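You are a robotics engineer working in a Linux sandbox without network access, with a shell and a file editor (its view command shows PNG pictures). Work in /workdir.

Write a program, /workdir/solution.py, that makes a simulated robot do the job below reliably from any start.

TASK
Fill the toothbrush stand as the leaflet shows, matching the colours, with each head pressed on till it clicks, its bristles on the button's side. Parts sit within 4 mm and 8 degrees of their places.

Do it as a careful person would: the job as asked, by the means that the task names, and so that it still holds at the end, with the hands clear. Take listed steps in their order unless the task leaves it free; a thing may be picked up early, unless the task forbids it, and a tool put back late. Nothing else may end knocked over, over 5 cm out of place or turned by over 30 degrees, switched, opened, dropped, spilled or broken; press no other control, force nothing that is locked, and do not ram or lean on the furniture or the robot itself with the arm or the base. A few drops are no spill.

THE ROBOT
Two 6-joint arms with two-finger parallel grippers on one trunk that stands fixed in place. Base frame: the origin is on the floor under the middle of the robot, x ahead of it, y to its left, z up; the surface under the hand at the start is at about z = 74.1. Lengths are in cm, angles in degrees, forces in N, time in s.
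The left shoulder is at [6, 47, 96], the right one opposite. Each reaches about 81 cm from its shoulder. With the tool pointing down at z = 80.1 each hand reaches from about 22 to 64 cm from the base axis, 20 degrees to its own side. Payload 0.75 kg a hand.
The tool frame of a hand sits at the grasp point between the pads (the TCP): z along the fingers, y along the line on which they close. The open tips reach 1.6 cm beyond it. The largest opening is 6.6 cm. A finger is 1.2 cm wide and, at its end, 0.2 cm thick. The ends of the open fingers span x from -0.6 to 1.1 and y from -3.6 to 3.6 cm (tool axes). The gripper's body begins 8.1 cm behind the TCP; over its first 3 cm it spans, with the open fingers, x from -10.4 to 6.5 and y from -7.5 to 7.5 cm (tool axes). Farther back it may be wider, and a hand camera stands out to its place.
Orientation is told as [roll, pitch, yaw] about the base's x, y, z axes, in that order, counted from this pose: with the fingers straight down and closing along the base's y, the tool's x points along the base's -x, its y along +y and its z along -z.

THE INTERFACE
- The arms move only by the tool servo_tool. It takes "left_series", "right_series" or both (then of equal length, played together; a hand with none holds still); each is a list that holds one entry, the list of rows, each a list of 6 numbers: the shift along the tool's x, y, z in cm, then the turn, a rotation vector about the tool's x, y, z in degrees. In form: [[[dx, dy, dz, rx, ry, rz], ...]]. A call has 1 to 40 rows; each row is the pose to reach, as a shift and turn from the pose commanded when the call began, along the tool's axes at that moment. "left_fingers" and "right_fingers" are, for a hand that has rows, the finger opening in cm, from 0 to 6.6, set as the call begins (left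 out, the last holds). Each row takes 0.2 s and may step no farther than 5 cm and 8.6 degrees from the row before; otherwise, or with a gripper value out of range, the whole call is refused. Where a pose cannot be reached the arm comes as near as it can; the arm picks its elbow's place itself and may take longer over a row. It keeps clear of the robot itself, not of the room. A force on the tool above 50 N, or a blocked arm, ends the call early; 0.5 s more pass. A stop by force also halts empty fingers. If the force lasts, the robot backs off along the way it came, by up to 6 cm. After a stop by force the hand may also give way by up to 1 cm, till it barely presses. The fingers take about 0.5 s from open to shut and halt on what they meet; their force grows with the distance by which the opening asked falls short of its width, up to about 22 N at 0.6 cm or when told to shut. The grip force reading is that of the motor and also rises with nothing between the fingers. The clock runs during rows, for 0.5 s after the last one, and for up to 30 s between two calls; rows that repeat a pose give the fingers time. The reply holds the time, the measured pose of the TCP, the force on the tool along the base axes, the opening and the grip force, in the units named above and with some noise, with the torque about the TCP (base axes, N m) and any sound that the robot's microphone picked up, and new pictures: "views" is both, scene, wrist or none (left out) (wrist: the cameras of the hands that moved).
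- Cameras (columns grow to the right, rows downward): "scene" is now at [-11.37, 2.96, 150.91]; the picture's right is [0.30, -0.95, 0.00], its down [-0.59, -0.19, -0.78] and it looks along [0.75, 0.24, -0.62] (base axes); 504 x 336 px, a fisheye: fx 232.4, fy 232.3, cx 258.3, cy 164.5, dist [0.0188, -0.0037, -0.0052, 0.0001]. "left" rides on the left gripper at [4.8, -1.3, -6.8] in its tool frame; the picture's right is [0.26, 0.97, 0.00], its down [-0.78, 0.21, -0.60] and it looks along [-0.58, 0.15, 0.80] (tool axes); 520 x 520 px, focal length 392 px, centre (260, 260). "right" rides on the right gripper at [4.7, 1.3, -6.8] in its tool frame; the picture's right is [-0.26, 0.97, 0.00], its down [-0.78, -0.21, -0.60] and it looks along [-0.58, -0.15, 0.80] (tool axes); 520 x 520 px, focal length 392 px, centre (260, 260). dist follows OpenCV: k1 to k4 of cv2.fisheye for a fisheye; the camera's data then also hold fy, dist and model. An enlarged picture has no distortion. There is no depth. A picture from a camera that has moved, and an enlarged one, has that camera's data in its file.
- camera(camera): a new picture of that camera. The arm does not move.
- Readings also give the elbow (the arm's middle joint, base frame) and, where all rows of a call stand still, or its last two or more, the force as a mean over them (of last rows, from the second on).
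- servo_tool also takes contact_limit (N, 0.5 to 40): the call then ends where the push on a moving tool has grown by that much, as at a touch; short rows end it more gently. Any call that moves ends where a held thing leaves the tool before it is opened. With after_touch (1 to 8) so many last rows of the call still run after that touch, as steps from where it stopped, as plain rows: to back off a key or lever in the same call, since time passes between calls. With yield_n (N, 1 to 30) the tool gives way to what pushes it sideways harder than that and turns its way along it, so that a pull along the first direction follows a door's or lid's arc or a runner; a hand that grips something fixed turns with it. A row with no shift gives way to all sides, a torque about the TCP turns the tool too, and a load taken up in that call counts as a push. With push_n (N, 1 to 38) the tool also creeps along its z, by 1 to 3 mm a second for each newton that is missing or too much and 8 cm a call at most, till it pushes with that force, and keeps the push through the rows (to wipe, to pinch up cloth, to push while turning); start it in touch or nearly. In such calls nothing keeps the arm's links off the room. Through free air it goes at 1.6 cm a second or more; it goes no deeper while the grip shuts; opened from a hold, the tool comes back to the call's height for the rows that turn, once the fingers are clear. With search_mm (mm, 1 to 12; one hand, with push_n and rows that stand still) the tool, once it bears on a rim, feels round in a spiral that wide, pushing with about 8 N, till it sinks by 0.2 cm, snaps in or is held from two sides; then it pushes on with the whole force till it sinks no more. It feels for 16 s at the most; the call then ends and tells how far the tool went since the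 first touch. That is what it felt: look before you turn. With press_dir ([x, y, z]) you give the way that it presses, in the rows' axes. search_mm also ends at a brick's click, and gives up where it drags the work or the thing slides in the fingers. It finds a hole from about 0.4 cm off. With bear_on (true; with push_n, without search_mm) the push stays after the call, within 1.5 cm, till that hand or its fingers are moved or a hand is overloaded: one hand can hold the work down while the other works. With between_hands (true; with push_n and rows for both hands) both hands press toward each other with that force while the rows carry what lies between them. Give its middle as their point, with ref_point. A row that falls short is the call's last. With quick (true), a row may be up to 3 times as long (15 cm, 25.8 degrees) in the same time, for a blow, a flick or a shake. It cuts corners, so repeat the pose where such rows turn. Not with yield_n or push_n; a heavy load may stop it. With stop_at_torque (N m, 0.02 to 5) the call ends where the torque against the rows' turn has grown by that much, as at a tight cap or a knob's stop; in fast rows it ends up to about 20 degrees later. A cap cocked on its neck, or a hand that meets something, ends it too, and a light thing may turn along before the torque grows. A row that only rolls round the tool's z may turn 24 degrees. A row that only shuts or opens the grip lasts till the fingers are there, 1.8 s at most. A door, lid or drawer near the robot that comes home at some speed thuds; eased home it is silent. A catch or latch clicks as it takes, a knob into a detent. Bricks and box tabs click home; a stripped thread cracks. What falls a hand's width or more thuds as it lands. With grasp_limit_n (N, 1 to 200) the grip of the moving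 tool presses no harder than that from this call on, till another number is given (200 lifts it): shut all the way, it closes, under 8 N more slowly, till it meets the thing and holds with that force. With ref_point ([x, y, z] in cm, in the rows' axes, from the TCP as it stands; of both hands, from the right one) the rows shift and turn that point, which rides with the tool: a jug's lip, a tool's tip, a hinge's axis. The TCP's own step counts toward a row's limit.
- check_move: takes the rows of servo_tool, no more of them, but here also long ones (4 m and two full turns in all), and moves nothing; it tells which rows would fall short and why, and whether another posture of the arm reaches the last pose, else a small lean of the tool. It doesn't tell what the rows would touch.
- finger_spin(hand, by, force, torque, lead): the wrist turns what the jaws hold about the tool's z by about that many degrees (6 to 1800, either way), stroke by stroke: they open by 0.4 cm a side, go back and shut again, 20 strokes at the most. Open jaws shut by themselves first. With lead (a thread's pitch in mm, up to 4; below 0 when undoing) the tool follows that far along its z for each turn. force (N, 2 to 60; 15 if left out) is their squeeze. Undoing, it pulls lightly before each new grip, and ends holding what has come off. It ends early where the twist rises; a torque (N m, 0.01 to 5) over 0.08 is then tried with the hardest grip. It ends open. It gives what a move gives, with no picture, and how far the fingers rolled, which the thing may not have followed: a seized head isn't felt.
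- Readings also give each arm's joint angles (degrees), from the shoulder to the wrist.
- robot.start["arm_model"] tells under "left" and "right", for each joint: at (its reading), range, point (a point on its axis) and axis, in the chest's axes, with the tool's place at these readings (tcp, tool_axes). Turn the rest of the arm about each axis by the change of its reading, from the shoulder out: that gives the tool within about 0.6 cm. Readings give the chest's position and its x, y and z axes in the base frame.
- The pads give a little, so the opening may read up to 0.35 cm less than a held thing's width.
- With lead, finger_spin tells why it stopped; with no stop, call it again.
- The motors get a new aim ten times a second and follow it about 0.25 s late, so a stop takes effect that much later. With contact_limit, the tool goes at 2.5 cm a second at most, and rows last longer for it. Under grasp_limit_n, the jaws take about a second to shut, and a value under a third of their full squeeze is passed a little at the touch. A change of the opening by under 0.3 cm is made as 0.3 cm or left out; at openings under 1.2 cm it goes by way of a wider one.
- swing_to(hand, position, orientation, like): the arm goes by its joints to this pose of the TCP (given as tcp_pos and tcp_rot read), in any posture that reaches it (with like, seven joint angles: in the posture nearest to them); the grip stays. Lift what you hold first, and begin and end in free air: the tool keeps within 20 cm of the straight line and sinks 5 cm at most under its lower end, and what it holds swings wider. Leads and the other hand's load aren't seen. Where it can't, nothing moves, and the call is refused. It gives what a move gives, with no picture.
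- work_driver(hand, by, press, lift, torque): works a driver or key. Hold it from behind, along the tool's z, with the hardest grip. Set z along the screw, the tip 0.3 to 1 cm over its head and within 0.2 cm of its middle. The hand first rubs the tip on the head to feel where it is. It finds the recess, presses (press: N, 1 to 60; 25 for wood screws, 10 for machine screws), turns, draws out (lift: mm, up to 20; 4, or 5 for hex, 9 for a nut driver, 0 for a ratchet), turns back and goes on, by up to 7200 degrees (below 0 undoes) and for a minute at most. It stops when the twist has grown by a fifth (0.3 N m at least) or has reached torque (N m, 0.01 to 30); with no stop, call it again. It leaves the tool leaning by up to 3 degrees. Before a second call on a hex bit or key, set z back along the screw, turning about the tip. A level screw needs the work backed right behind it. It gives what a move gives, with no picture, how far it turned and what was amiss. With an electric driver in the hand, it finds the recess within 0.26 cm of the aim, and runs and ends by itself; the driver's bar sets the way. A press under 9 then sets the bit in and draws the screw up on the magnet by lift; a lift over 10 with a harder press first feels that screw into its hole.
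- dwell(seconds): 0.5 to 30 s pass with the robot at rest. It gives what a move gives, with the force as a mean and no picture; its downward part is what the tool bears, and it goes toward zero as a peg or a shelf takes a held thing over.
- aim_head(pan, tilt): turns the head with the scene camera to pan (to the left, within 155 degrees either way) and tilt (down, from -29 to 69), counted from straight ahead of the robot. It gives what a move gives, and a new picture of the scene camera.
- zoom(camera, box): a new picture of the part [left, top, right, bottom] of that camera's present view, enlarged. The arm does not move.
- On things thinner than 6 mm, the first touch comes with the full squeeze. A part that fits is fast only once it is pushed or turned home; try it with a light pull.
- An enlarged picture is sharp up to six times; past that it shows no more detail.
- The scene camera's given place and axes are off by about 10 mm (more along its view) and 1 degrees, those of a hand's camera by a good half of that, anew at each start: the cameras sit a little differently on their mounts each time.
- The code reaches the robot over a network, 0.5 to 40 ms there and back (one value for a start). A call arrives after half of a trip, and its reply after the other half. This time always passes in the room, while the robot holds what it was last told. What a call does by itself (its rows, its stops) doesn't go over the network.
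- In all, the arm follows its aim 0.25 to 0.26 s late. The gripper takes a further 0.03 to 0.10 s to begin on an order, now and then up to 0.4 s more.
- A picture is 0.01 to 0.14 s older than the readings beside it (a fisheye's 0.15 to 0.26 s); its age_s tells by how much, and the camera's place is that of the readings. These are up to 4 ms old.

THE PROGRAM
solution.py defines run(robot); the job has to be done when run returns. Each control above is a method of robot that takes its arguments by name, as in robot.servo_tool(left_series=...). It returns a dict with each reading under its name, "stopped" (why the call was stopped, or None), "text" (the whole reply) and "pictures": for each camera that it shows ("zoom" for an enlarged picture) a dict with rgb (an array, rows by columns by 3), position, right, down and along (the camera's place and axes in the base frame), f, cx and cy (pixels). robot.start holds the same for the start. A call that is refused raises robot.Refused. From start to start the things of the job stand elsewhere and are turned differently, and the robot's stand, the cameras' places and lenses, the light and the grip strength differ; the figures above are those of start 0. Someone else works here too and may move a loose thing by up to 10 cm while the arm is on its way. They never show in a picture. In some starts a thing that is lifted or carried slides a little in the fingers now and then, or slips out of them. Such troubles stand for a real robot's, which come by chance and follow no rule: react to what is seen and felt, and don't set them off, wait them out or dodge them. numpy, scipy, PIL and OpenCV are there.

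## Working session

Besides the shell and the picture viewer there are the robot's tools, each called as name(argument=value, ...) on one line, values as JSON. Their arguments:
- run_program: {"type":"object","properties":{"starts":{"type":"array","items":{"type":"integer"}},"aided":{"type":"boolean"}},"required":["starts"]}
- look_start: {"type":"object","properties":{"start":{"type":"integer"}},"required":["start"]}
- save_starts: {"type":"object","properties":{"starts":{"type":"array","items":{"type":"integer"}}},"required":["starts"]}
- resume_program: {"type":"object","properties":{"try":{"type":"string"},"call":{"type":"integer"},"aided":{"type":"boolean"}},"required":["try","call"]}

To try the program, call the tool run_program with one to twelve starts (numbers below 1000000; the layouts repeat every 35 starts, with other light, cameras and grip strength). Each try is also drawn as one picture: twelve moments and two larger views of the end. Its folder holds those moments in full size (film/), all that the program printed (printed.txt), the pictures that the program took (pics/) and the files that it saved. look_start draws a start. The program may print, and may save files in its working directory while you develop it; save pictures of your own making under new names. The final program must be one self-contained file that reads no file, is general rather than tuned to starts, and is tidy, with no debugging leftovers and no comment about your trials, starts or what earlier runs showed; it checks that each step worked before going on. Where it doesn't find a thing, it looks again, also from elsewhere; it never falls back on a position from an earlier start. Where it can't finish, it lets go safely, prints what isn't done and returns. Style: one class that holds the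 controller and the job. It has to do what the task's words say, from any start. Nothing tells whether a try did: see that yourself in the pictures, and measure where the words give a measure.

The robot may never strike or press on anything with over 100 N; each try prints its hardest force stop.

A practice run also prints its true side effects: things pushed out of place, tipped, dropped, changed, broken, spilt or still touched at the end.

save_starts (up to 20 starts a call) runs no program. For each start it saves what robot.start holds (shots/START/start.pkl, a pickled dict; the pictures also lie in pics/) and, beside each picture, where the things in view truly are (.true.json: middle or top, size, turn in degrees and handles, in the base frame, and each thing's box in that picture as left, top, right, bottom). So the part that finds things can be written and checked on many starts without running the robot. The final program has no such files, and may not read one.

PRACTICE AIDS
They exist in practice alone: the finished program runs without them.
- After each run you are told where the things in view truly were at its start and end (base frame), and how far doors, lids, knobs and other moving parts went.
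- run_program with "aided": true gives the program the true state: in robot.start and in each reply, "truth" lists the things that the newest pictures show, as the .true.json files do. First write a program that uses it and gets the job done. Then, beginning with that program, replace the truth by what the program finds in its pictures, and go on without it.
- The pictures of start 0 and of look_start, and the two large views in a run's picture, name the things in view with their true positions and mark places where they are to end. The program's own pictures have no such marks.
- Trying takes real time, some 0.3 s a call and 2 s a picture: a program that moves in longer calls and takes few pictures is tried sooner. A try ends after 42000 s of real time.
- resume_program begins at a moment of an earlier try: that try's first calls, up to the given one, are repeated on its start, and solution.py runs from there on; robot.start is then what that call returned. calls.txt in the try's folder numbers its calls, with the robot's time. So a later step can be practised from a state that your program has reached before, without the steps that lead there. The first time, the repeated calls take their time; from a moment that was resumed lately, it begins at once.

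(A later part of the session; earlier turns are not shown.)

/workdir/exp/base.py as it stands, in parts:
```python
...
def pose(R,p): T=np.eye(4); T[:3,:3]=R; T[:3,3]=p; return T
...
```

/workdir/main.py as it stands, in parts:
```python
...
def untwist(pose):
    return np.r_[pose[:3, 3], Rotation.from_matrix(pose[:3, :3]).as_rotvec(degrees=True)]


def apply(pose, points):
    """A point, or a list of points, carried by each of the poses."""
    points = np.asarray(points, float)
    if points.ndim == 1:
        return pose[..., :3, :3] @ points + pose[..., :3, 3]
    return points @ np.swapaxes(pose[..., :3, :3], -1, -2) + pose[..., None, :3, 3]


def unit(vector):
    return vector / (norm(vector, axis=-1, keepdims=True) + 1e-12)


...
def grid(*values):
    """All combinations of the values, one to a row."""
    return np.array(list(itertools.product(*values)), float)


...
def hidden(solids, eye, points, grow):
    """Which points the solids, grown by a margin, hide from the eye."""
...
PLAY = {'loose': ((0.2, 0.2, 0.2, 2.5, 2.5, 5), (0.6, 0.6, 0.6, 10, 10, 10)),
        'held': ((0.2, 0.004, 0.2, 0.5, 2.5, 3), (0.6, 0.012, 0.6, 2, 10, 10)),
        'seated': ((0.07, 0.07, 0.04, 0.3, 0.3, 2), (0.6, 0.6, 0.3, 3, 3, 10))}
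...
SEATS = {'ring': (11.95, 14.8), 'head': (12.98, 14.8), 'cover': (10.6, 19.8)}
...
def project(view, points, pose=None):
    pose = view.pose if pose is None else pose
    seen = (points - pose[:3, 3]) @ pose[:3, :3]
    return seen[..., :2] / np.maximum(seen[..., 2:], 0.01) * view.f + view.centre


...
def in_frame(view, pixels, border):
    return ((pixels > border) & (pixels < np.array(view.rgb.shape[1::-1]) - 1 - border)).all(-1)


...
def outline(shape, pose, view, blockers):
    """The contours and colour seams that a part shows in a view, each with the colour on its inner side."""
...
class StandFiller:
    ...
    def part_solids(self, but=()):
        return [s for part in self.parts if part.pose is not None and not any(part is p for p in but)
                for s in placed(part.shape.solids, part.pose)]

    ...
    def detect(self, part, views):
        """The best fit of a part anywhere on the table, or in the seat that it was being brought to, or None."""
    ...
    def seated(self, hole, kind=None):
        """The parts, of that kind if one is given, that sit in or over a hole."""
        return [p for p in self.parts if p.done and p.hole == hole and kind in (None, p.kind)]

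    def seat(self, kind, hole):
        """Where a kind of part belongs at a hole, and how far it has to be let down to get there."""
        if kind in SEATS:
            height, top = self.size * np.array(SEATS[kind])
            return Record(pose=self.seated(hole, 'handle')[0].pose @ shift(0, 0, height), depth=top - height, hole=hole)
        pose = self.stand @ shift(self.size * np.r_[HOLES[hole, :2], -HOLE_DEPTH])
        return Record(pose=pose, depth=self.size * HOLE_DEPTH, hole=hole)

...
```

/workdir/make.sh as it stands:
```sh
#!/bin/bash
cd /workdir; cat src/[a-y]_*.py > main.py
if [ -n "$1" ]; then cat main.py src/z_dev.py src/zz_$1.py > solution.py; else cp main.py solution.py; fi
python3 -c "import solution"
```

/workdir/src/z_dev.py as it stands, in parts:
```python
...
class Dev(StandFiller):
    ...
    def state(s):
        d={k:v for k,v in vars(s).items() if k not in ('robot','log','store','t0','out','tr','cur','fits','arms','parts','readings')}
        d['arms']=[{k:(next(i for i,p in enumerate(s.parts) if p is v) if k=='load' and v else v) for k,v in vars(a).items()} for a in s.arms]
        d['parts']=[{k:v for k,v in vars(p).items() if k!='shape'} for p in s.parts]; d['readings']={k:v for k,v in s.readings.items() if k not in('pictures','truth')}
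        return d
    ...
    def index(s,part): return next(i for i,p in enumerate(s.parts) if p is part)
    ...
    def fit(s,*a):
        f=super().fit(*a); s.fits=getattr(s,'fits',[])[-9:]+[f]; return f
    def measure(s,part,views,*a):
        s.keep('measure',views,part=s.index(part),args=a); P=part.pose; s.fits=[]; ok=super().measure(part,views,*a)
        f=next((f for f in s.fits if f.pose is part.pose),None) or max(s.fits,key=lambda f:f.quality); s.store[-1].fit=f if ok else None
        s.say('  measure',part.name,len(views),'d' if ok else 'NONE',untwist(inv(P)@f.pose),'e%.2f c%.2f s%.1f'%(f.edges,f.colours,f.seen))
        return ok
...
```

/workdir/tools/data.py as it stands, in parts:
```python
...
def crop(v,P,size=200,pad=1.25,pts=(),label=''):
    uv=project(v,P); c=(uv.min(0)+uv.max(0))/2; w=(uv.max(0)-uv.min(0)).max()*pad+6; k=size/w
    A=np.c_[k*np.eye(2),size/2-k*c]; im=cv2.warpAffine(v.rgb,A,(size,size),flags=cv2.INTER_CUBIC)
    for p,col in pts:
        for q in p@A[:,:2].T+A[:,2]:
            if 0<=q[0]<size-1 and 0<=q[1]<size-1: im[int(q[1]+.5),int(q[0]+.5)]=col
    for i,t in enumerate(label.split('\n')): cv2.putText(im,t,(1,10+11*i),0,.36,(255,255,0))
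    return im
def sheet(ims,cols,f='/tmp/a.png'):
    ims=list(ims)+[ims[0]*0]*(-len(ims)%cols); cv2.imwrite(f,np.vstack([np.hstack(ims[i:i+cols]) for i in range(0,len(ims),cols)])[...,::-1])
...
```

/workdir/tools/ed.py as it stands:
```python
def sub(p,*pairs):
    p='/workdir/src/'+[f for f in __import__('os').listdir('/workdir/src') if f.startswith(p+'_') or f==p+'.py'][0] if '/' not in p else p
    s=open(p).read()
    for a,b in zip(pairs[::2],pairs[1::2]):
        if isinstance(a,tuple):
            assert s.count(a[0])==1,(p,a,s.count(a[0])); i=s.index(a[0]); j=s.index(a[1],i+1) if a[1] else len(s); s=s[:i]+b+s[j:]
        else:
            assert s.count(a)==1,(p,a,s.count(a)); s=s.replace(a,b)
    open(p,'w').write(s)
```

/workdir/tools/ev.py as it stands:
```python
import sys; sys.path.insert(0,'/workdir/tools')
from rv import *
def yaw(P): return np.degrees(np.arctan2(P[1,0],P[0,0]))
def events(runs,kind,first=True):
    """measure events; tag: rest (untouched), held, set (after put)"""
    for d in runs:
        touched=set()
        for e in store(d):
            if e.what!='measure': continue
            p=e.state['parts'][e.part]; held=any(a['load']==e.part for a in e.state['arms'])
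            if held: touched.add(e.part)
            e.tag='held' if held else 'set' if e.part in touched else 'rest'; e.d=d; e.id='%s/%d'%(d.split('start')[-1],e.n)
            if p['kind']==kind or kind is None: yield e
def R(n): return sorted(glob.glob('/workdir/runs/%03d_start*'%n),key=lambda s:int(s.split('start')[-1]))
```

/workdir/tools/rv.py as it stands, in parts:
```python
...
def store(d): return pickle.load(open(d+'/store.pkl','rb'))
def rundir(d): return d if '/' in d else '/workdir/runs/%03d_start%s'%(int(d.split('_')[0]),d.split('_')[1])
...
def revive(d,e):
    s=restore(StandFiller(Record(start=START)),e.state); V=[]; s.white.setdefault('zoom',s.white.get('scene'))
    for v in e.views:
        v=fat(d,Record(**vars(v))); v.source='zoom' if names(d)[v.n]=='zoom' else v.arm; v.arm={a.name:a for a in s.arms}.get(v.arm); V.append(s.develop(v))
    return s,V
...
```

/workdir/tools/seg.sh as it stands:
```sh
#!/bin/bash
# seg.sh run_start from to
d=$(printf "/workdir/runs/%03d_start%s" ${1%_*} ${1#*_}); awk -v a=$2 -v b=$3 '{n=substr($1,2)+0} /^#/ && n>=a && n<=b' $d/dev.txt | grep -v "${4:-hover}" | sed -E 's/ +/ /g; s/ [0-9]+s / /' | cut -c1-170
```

resume_program(try="023_start80", call=822)

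```text
start 80: the program ran to its end; ended at 1561 s after 46 calls; force stops 0; side effects: none; picture: runs/025_start80/film.png
truly, at the start (base frame, cm): blue toothbrush handle middle [48.6, -26.7, 82.6], turned -93.0 degrees; blue marker ring middle [34.8, 1.9, 75.7], turned -8.0 degrees; brush head cover middle [50.4, 33.4, 80.0], turned 136.0 degrees; pink toothbrush handle middle [50.9, 13.5, 82.6], turned -93.0 degrees; pink marker ring middle [34.5, -6.5, 75.7], turned 18.0 degrees; brush head cover middle [51.5, -34.9, 80.0], turned 147.0 degrees; green toothbrush handle middle [48.9, -21.3, 82.6], turned -93.0 degrees; green marker ring middle [43.9, 17.0, 75.7], turned 130.0 degrees; brush head cover middle [28.6, 10.8, 79.2], turned -66.0 degrees; yellow toothbrush handle middle [51.2, 19.0, 82.6], turned -93.0 degrees; yellow marker ring middle [39.6, -19.2, 75.7], turned -149.0 degrees; brush head cover middle [58.2, -32.1, 79.2], turned -76.0 degrees; mint toothpaste tube middle [44.1, 33.2, 81.6], turned 152.0 degrees; dental floss dispenser middle [55.8, -21.7, 76.8], turned 179.0 degrees; sand timer middle [57.6, 12.9, 78.4], turned -14.0 degrees; tooth mug middle [27.6, -30.8, 78.1], turned 145.0 degrees
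truly, at the end (base frame, cm): blue toothbrush handle middle [44.2, 6.1, 83.1], turned -92.0 degrees; blue marker ring middle [44.2, 6.0, 88.1], turned 5.0 degrees; brush head cover middle [50.4, 33.4, 80.0], turned 136.0 degrees; pink toothbrush handle middle [43.8, -0.4, 83.1], turned -94.0 degrees; pink marker ring middle [43.9, -0.3, 88.1], turned 58.0 degrees; brush head cover middle [51.5, -34.9, 80.0], turned 147.0 degrees; green toothbrush handle middle [43.4, -6.8, 83.1], turned -93.0 degrees; green marker ring middle [43.4, -6.7, 88.1], turned 163.0 degrees; brush head cover middle [28.6, 10.8, 79.2], turned -66.0 degrees; yellow toothbrush handle middle [43.0, -13.1, 83.1], turned -95.0 degrees; yellow marker ring middle [42.9, -13.1, 88.1], turned 102.0 degrees; brush head cover middle [58.2, -32.1, 79.2], turned -76.0 degrees; mint toothpaste tube middle [50.0, 5.6, 82.1], turned 85.0 degrees; dental floss dispenser middle [49.7, -0.6, 78.1], turned 86.0 degrees; sand timer middle [49.3, -6.9, 79.7], turned 7.0 degrees; tooth mug middle [48.9, -13.4, 79.5], turned 71.0 degrees
False True
```

```bash
cd /workdir; tools/seg.sh 24_87 0 40; echo; tools/seg.sh 25_80 0 900
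```

```text
#0 CARRY ROLL timer left cost 14.8 grip h4.0 tilt 99 from [36.96 16.62 74.85] tilt 89.4 yaw 152
#4 measure timer 3 d [-0.09 0.03 -0.03 -0.01 0.26 0.59] e0.61 c0.88 s2.3
#4 ends timer False 0.40
#5 creep [ 0.09 -0.21 -0.03 0.32 -0.08 -0.03] [0.6, -0.5, 2.7]
#8 measure timer 3 d [-0.01 0.03 0. -0.04 0. -2.62] e0.64 c0.87 s2.3
#8 ends timer False 0.47
#9 creep [ 0.01 0.15 0.03 0.02 -0.18 -0.12] [-2.1, 2.6, 1.0]
#14 measure timer 3 d [ 0.05 -0.17 0.08 1.29 -0.11 1.31] e0.60 c0.87 s2.3
#14 ends timer False 0.56
#27 CARRY timer left cost 10.8 grip h5.6 tilt 88 from [36.7 14.96 74.9 ] tilt 89.6 yaw 107
#31 measure timer 3 d [-0.06 -0. 0.02 0.24 0.32 -0.13] e0.78 c0.98 s1.5
#31 ends timer False 0.67
#32 creep [ 0.06 0.01 -0.1 -0.34 0.2 -0.27] [0.8, -1.3, 2.2]
#35 measure timer 3 d [ 0. -0.01 0. -0.2 -0.12 0.69] e0.79 c0.98 s1.4
#35 ends timer False 0.73
#36 creep [-0.07 0.08 0.04 -0.12 0.18 -0.21] [0.7, -2.1, 8.0]
#37 width 2.44 200 24.1
#38 lift [-0.11 0.08 1.88] [-0.2, -0.2, -2.7]
#39 lift [-0.02 -0.05 2.94] [-0.2, 0.6, -3.1]

#0 TROUBLE NoneType: None
#25 detect 7 views: yellow ring MISSING
#35 detect 11 views: yellow ring MISSING
#46 detect 15 views: yellow ring MISSING
#46 cpu 12 real 137
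```

```bash
cd /workdir; export OMP_NUM_THREADS=1 OPENBLAS_NUM_THREADS=1; grep -n "def fat" -A12 tools/data.py; ls runs/025_start80/pics | head -3; cat > /tmp/p80.py <<'E'
import sys,time; sys.path.insert(0,'/workdir/tools')
from ev import *
d=rundir('23_80'); ims=[]
for e in [e for e in store(d) if e.what=='detect' and e.n>822][:4]:
    s,V=revive(d,e); p=[p for p in s.parts if p.name=='yellow ring'][0]
    for sp in ((0.4,0.4,0.5,25,25,15),(.15,.15,.15,3,3,5)):
        f=s.fit(p,p.place.pose,V,sp); print(e.n,len(V),untwist(inv(p.place.pose)@f.pose),'e%.2f c%.2f s%.2f q%.2f'%(f.edges,f.colours,f.seen,f.quality))
    if e.n==847:
      for v in V:
        f=s.fit(p,p.place.pose,[v],sp)
        if in_frame(v,project(v,p.place.pose[None,:3,3]),5).all(): ims.append(crop(v,apply(p.place.pose,grid((-2,2),(-2,2),(-2,3))),260,1.0,[(outline(p.shape,f.pose,v,s.screens+s.part_solids([p])).pixels,(0,255,0))],'e%.2f c%.2f s%.2f'%(f.edges,f.colours,f.seen)))
    f=s.detect(p,V); print('  best',f.pose[:3,3],'e%.2f c%.2f s%.2f q%.2f'%(f.edges,f.colours,f.seen,f.quality))
    for q in s.parts:
        if q.done and q.kind=='ring':
            f=s.fit(q,q.pose,V,sp); print('    ',q.name,'e%.2f c%.2f s%.2f q%.2f'%(f.edges,f.colours,f.seen,f.quality))
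sheet(ims+[ims[0]*0]*(-len(ims)%6),6)
E
python3 /tmp/p80.py
```

```text
15:def fat(d,v):
16-    v.rgb=cv2.imread(d+'/'+v.file if hasattr(v,'file') else picfile(d,v.n))[...,::-1].copy(); return v
17-def load(d):
18-    _,st,scene,cal,sur=pickle.load(open(d+'/store.pkl','rb'))[0]; L=pickle.load(open(d+'/log.pkl','rb')); T=[]
19-    for l in L:
20-        for t in l[2].get('truth',[]):
21-            if not any(t['name']==u['name'] and norm(np.subtract(t['centre'],u['centre']))<.5 for u in T): T.append(t)
22-    return Record(d=d,**st,scene=fat(d,scene),cal=[fat(d,v) for v in cal],sur=[fat(d,v) for v in sur],truth=[t for t in T if kind_of(t["name"])[0]])
23-DIRS=sorted(glob.glob('/workdir/data/start*'),key=lambda s:int(s.split('start')[-1]))
24-def crop(v,P,size=200,pad=1.25,pts=(),label=''):
25-    uv=project(v,P); c=(uv.min(0)+uv.max(0))/2; w=(uv.max(0)-uv.min(0)).max()*pad+6; k=size/w
26-    A=np.c_[k*np.eye(2),size/2-k*c]; im=cv2.warpAffine(v.rgb,A,(size,size),flags=cv2.INTER_CUBIC)
27-    for p,col in pts:
878_zoom.json
878_zoom.png
883_zoom.json
847 7 [-0.01 -0.    0.06 -0.13 -3.88  0.17] e0.34 c0.63 s1.48 q0.13
847 7 [-0.04  0.    0.04 -0.09 -0.23 -0.03] e0.37 c0.61 s1.28 q0.12
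  best [ 42.86 -12.92  87.73] e0.34 c0.63 s1.48 q0.13
     blue ring e0.61 c0.84 s1.31 q0.24
     pink ring e0.38 c0.74 s1.28 q0.14
     green ring e0.61 c0.83 s1.28 q0.24Traceback (most recent call last):
  File "/tmp/p80.py", line 7, in <module>
    f=s.fit(p,p.place.pose,V,sp); print(e.n,len(V),untwist(inv(p.place.pose)@f.pose),'e%.2f c%.2f s%.2f q%.2f'%(f.edges,f.colours,f.seen,f.quality))
              ^^^^^^^^^^^^
AttributeError: 'types.SimpleNamespace' object has no attribute 'pose'
```

View /tmp/a.png

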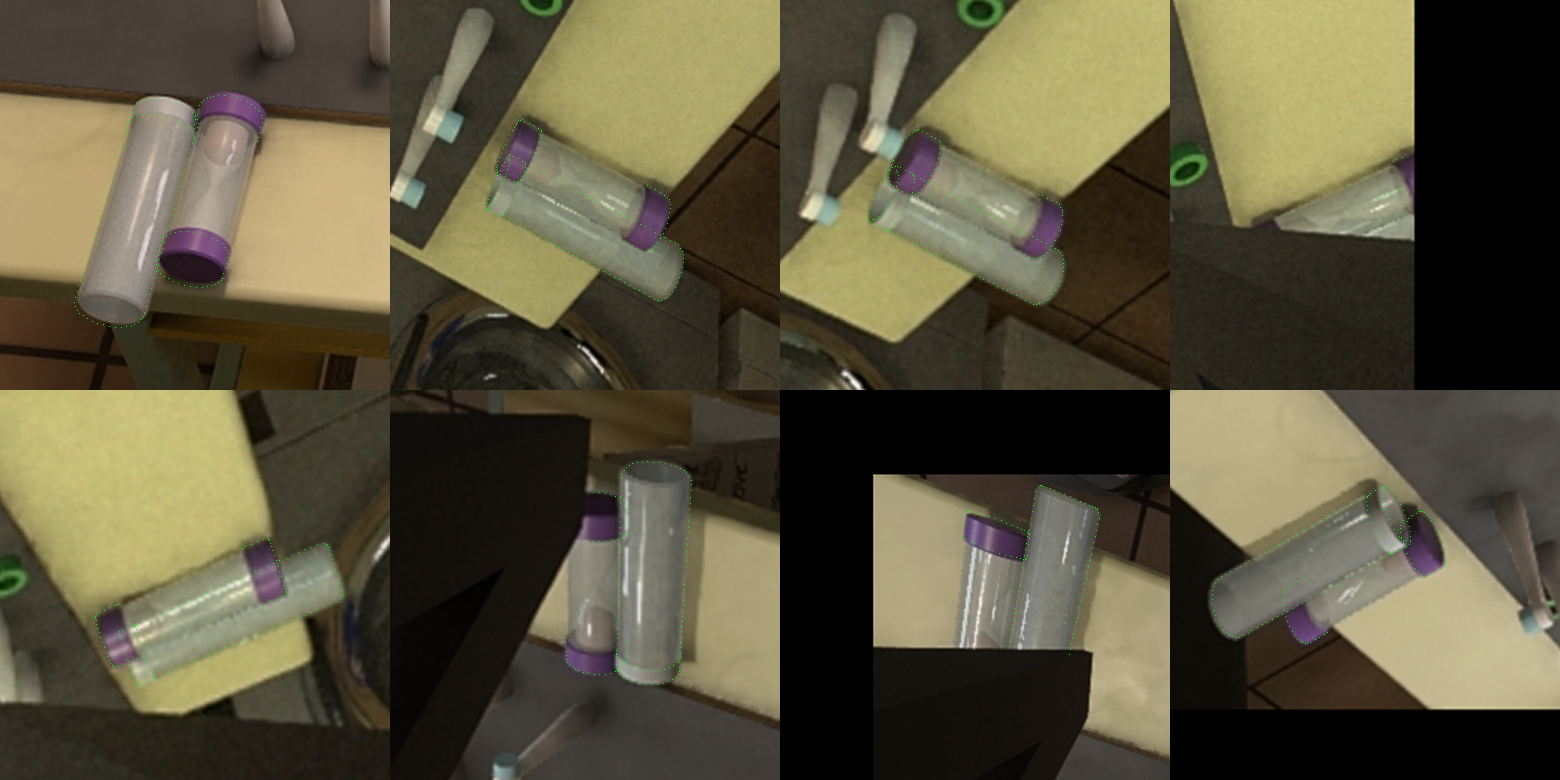

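```bash
cd /workdir; export OMP_NUM_THREADS=1 OPENBLAS_NUM_THREADS=1; cat > /tmp/e3.py <<'E'
import sys; sys.path.insert(0,'/workdir/tools')
from ed import sub
sub('c','''    """Which points of a part the part itself leaves in sight, and which of these the view shows."""
''','''    """Which points of a part the part itself leaves in sight, and which of these the view shows.

    A blocker that only touches the part at a point doesn't hide that point.
    """
''','''    return bare, bare & in_frame(view, project(view, world), 3) & ~hidden(blockers + view.robot, eye, world, 0.12)
''','''    covered = hidden(view.robot, eye, world, 0.12) | hidden(blockers, eye, world + 0.4 * unit(eye - world), 0.12)
    return bare, bare & in_frame(view, project(view, world), 3) & ~covered
''')
E
cat > tools/sits.py <<'E'
"""sits.py run: replays the checks of seated parts"""
import sys,time,collections; sys.path.insert(0,'/workdir/tools')
from ev import *
D=collections.defaultdict(list)
for e in events(R(int(sys.argv[1])),None):
    p=e.state['parts'][e.part]
    if e.tag=='set' and p['place'].hole is not None and not e.args and p['kind'] in sys.argv[2:]:
        s,V=revive(e.d,e); p=s.parts[e.part]; P=p.pose; f=s.fit(p,P,V,PLAY['loose'][0]); D[p.kind].append(np.r_[f.edges,f.colours,f.seen,f.quality,untwist(inv(P)@f.pose)])
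        if f.quality<.3: print(e.id,p.name,D[p.kind][-1])
for k,v in D.items():
    v=np.array(v); print(k,len(v),*['%s %s'%(n,np.percentile(v[:,i],[0,5,50]).round(2)) for i,n in enumerate('ecsq')],'mean',v[:,4:].mean(0),'max',np.abs(v[:,4:]).max(0))
E
python3 tools/sits.py 23 ring cover floss head > /tmp/o1.txt & sleep 5; python3 /tmp/e3.py; ./make.sh res; python3 tools/sits.py 23 ring cover floss head > /tmp/o2.txt; wait; cat /tmp/o1.txt; echo; cat /tmp/o2.txt; sed -i 's/e.n>822\]\[:4\]/e.n>822][:1]/' /tmp/p80.py; python3 /tmp/p80.py
```

```text
80/822 yellow ring [ 0.25  0.92  0.5   0.15 -0.03 -0.03  0.04 -0.02  0.26  0.19]
floss 12 e [0.49 0.49 0.53] c [0.94 0.96 0.99] s [0.96 1.05 1.6 ] q [0.48 0.48 0.53] mean [ 0.03  0.04  0.04  0.17 -0.    0.07] max [0.15 0.11 0.09 0.54 0.44 1.72]
ring 44 e [0.25 0.53 0.79] c [0.9  0.91 0.99] s [0.5  0.56 0.78] q [0.15 0.45 0.74] mean [ 0.    0.    0.04  0.09  0.1  -0.02] max [0.08 0.1  0.1  0.77 0.63 0.76]
head 40 e [0.58 0.59 0.65] c [0.97 0.98 1.  ] s [1.56 1.83 2.57] q [0.57 0.59 0.65] mean [ 0.04  0.01 -0.04  0.08 -0.35 -0.  ] max [0.18 0.16 0.1  1.39 1.26 3.25]
cover 40 e [0.44 0.46 0.52] c [0.76 0.78 0.94] s [1.35 1.65 2.21] q [0.39 0.43 0.51] mean [ 0.   -0.    0.01  0.07 -0.02  0.41] max [0.11 0.09 0.07 0.44 0.51 5.92]

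floss 12 e [0.47 0.48 0.52] c [0.9  0.92 0.97] s [1.02 1.1  1.65] q [0.46 0.47 0.52] mean [0.03 0.04 0.04 0.17 0.   0.12] max [0.15 0.11 0.1  0.49 0.47 1.81]
ring 44 e [0.4  0.53 0.69] c [0.89 0.91 0.96] s [1.69 1.81 2.28] q [0.39 0.52 0.67] mean [ 0.    0.    0.04 -0.16  0.26 -0.03] max [0.08 0.08 0.1  1.15 0.75 0.73]
head 40 e [0.61 0.62 0.67] c [0.97 0.98 1.  ] s [1.63 2.25 2.91] q [0.6  0.61 0.67] mean [ 0.04  0.02 -0.04  0.12 -0.35  0.  ] max [0.17 0.15 0.1  1.39 1.18 3.19]
cover 40 e [0.45 0.48 0.54] c [0.75 0.78 0.95] s [1.55 1.82 2.5 ] q [0.39 0.44 0.52] mean [ 0.   -0.    0.01  0.07 -0.02  0.23] max [0.11 0.1  0.07 0.42 0.52 3.  ]
847 7 [-0.04 -0.    0.07 -0.74 -0.26  0.44] e0.43 c0.60 s3.68 q0.33
847 7 [-0.03  0.01  0.06 -0.17 -0.15  0.03] e0.43 c0.60 s3.67 q0.34
  best [ 42.87 -12.89  87.73] e0.43 c0.60 s3.68 q0.33
     blue ring e0.56 c0.82 s3.30 q0.51
     pink ring e0.38 c0.64 s3.26 q0.30
     green ring e0.60 c0.83 s3.26 q0.55
```

```bash
cd /workdir; export OMP_NUM_THREADS=1 OPENBLAS_NUM_THREADS=1; cat > /tmp/fp.py <<'E'
import sys,time,collections; sys.path.insert(0,'/workdir/tools')
from ev import *
D=collections.defaultdict(list)
for d in R(int(sys.argv[1])):
    seen=set()
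    for e in store(d):
        if e.what=='detect' and e.n>100:
            s,V=revive(d,e)
            for p in s.parts:
                if p.done: continue
                for h in ([p.hole] if p.hole is not None else [s.parts.index(p)%4 if False else [i for i,q in enumerate(s.parts) if q is p][0]%4]):
                    if s.seated(h,p.kind) or (p.kind in SEATS and not s.seated(h,'handle')): continue
                    f=s.fit(p,s.seat(p.kind,h).pose,V,(0.4,0.4,0.5,9,9,15)); f=s.fit(p,f.pose,V,(.15,.15,.15,3,3,5)); D['far',p.kind].append((f.match,f.quality,f.found))
        if e.what=='measure':
            p=e.state['parts'][e.part]
            if p['kind']=='handle' and p['done']:
                L=[a['load'] for a in e.state['arms'] if a['load'] is not None]
                if L and e.state['parts'][L[0]]['kind']=='ring' and L[0] not in seen:
                    seen.add(L[0]); s,V=revive(d,e); q=s.parts[L[0]]; q.pose=s.seat('ring',p['hole']).pose; P=q.pose; ok=s.measure(q,V); f=s.fit(q,q.pose,V,PLAY['loose'][0]); D['near','ring'].append((f.match,f.quality,ok))
                    if ok: print(d,e.n,untwist(inv(P)@q.pose),f.match)
for k,v in D.items():
    v=np.array(v,float); print(k,len(v),'match',np.percentile(v[:,0],[50,95,100]).round(2),'found',v[:,2].sum())
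E
python3 /tmp/fp.py 23 > /tmp/o1.txt & python3 /tmp/fp.py 22 > /tmp/o2.txt; wait; cat /tmp/o1.txt /tmp/o2.txt
```

```text
('near', 'ring') 44 match [0.   0.01 0.01] found 0.0
('far', 'tube') 7 match [0.12 0.16 0.17] found 0.0
('far', 'timer') 9 match [0. 0. 0.] found 0.0
('far', 'mug') 3 match [0. 0. 0.] found 0.0
('far', 'handle') 60 match [0.02 0.02 0.02] found 0.0
('far', 'ring') 38 match [0.   0.36 0.36] found 6.0
('far', 'head') 84 match [0.09 0.14 0.2 ] found 0.0
('far', 'cover') 84 match [0.09 0.11 0.14] found 0.0
('far', 'floss') 3 match [0.03 0.04 0.04] found 0.0
('near', 'ring') 44 match [0.   0.01 0.01] found 0.0
('far', 'tube') 5 match [0.13 0.14 0.14] found 0.0
('far', 'timer') 2 match [0. 0. 0.] found 0.0
('far', 'mug') 6 match [0. 0. 0.] found 0.0
('far', 'handle') 42 match [0.01 0.02 0.02] found 0.0
('far', 'ring') 21 match [0.   0.   0.03] found 0.0
('far', 'head') 30 match [0.09 0.11 0.11] found 0.0
('far', 'cover') 31 match [0.09 0.12 0.13] found 0.0
('far', 'floss') 1 match [0.06 0.06 0.06] found 0.0
```

```bash
cd /workdir; for s in 79 80 86; do echo == $s; grep -B9 -A3 "TROUBLE.*\(missed\|held thing\)" runs/023_start$s/dev.txt | sed -E 's/ +/ /g' | cut -c1-150; done; ./make.sh full
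```

```text
== 79
#333 619s creep [0.2 0.01 0.05 0.17 0.08 0.17] [-2.2, 1.2, 0.5]
#336 619s measure yellow handle 3 d [-0. 0.02 -0.01 0.07 0.01 -0.39] e0.71 c0.96 s1.8
#337 622s creep [-0.04 -0.03 -0.01 -0.01 0.02 -0.19] [-2.7, 1.8, 1.7]
#338 624s width 2.79 200 33.3
#339 626s lift [-0.18 0.08 1.77] [0.1, -0.3, -4.0]
#340 628s lift [-0.08 -0. 2.88] [1.7, -0.4, -3.1]
#343 628s measure yellow handle 3 d [ 0.11 -0. 0.02 0.4 -0.29 -0.15] e0.69 c0.93 s1.7
#343 628s put 3 [48.67 -2.64 74.84] tilt 0.0 yaw 14
#344 630s servo_tool ['stopped in row 6 (left hand): the held thing left the tool; the commanded pose is now the measured one']
#344 630s TROUBLE RuntimeError: the left arm stopped early (stopped in row 6 (left hand): the held thing left the tool; the commanded pose is now the 
#369 670s detect 7 views: yellow handle [47.71 29.07 74.34] tilt 0.0 yaw 12
#369 670s CARRY yellow handle left cost 0.9 grip h9.7 tilt 25 from [47.71 29.07 74.34] tilt 0.0 yaw 12
#373 684s measure yellow handle 3 d [-0. -0.03 0.02 0.02 -0.01 -0.04] e0.68 c0.94 s2.8
== 80
#465 897s creep [ 0.02 -0. -0.03 -0.1 0.01 -0.22] [-2.6, 2.1, 0.5]
#468 897s measure pink handle 3 d [-0.05 0. 0.03 0.01 0.02 0.58] e0.68 c0.97 s1.3
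#469 900s creep [ 0.02 -0.04 -0.09 0.37 -0.01 0.15] [-3.2, 2.2, 0.9]
#470 902s width 2.79 200 27.3
#471 905s lift [-0.05 0.05 1.7 ] [1.3, -1.7, -3.5]
#472 906s lift [-0.12 0.12 2.55] [0.8, -0.5, -3.3]
#475 906s measure pink handle 3 d [-0.02 0.13 0.02 0.71 0.49 -0. ] e0.62 c0.87 s1.4
#475 906s put 1 [43.59 -0.16 75.79] tilt 0.0 yaw -3
#476 909s servo_tool ['stopped in row 7 (left hand): the held thing left the tool; the commanded pose is now the measured one']
#476 909s TROUBLE RuntimeError: the left arm stopped early (stopped in row 7 (left hand): the held thing left the tool; the commanded pose is now the 
#501 954s detect 7 views: pink handle [51.35 13.1 75.32] tilt 0.1 yaw 10
#501 954s CARRY pink handle left cost 2.1 grip h9.8 tilt 18 from [51.35 13.1 75.32] tilt 0.1 yaw 10
#505 969s measure pink handle 3 d [-0.02 0.05 -0.05 0.11 0.13 0.58] e0.61 c0.94 s2.5
== 86
#610 974s lower [0.11 0.06 0.03] [ 0.4 -0.1 -0.3] [0.8, 0.5, 3.7]
#615 979s measure yellow ring 3 d [ 0.04 0.01 0.01 0.09 0.06 -0.19] e0.80 c1.00 s0.7
#615 979s SITS yellow ring True [ 0.04 0.01 0.01 0.09 0.06 -0.19]
#628 988s CARRY blue ring left cost 2.1 grip h1.4 tilt 60 from [32.29 -8.72 75.24] tilt 86.7 yaw 177
#633 1001s measure blue ring 3 d [ 0. -0.01 -0.06 0.34 1.95 0.31] e0.62 c0.92 s2.0
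#634 1004s creep [ 0.07 0.18 0.08 -0.02 0.24 -0.31] [-0.1, 0.1, 2.3]
#637 1004s measure blue ring 3 d [ 0.01 0.01 0.01 -0.28 1.26 -0.16] e0.53 c0.84 s1.9
#638 1006s creep [-0.04 -0.14 -0.11 0.14 0.17 -0.26] [-0.9, 3.7, 2.7]
#639 1009s width 0.00 12 26.3
#639 1009s TROUBLE RuntimeError: the fingers missed the blue ring
#668 1085s detect 7 views: blue ring [32.93 -8.99 75.21] tilt 88.3 yaw 163
#668 1085s CARRY blue ring left cost 2.0 grip h1.5 tilt 57 from [32.93 -8.99 75.21] tilt 88.3 yaw 163
#673 1098s measure blue ring 3 d [-0.01 0.05 -0.03 3.53 0.92 0.34] e0.55 c0.85 s2.0
```

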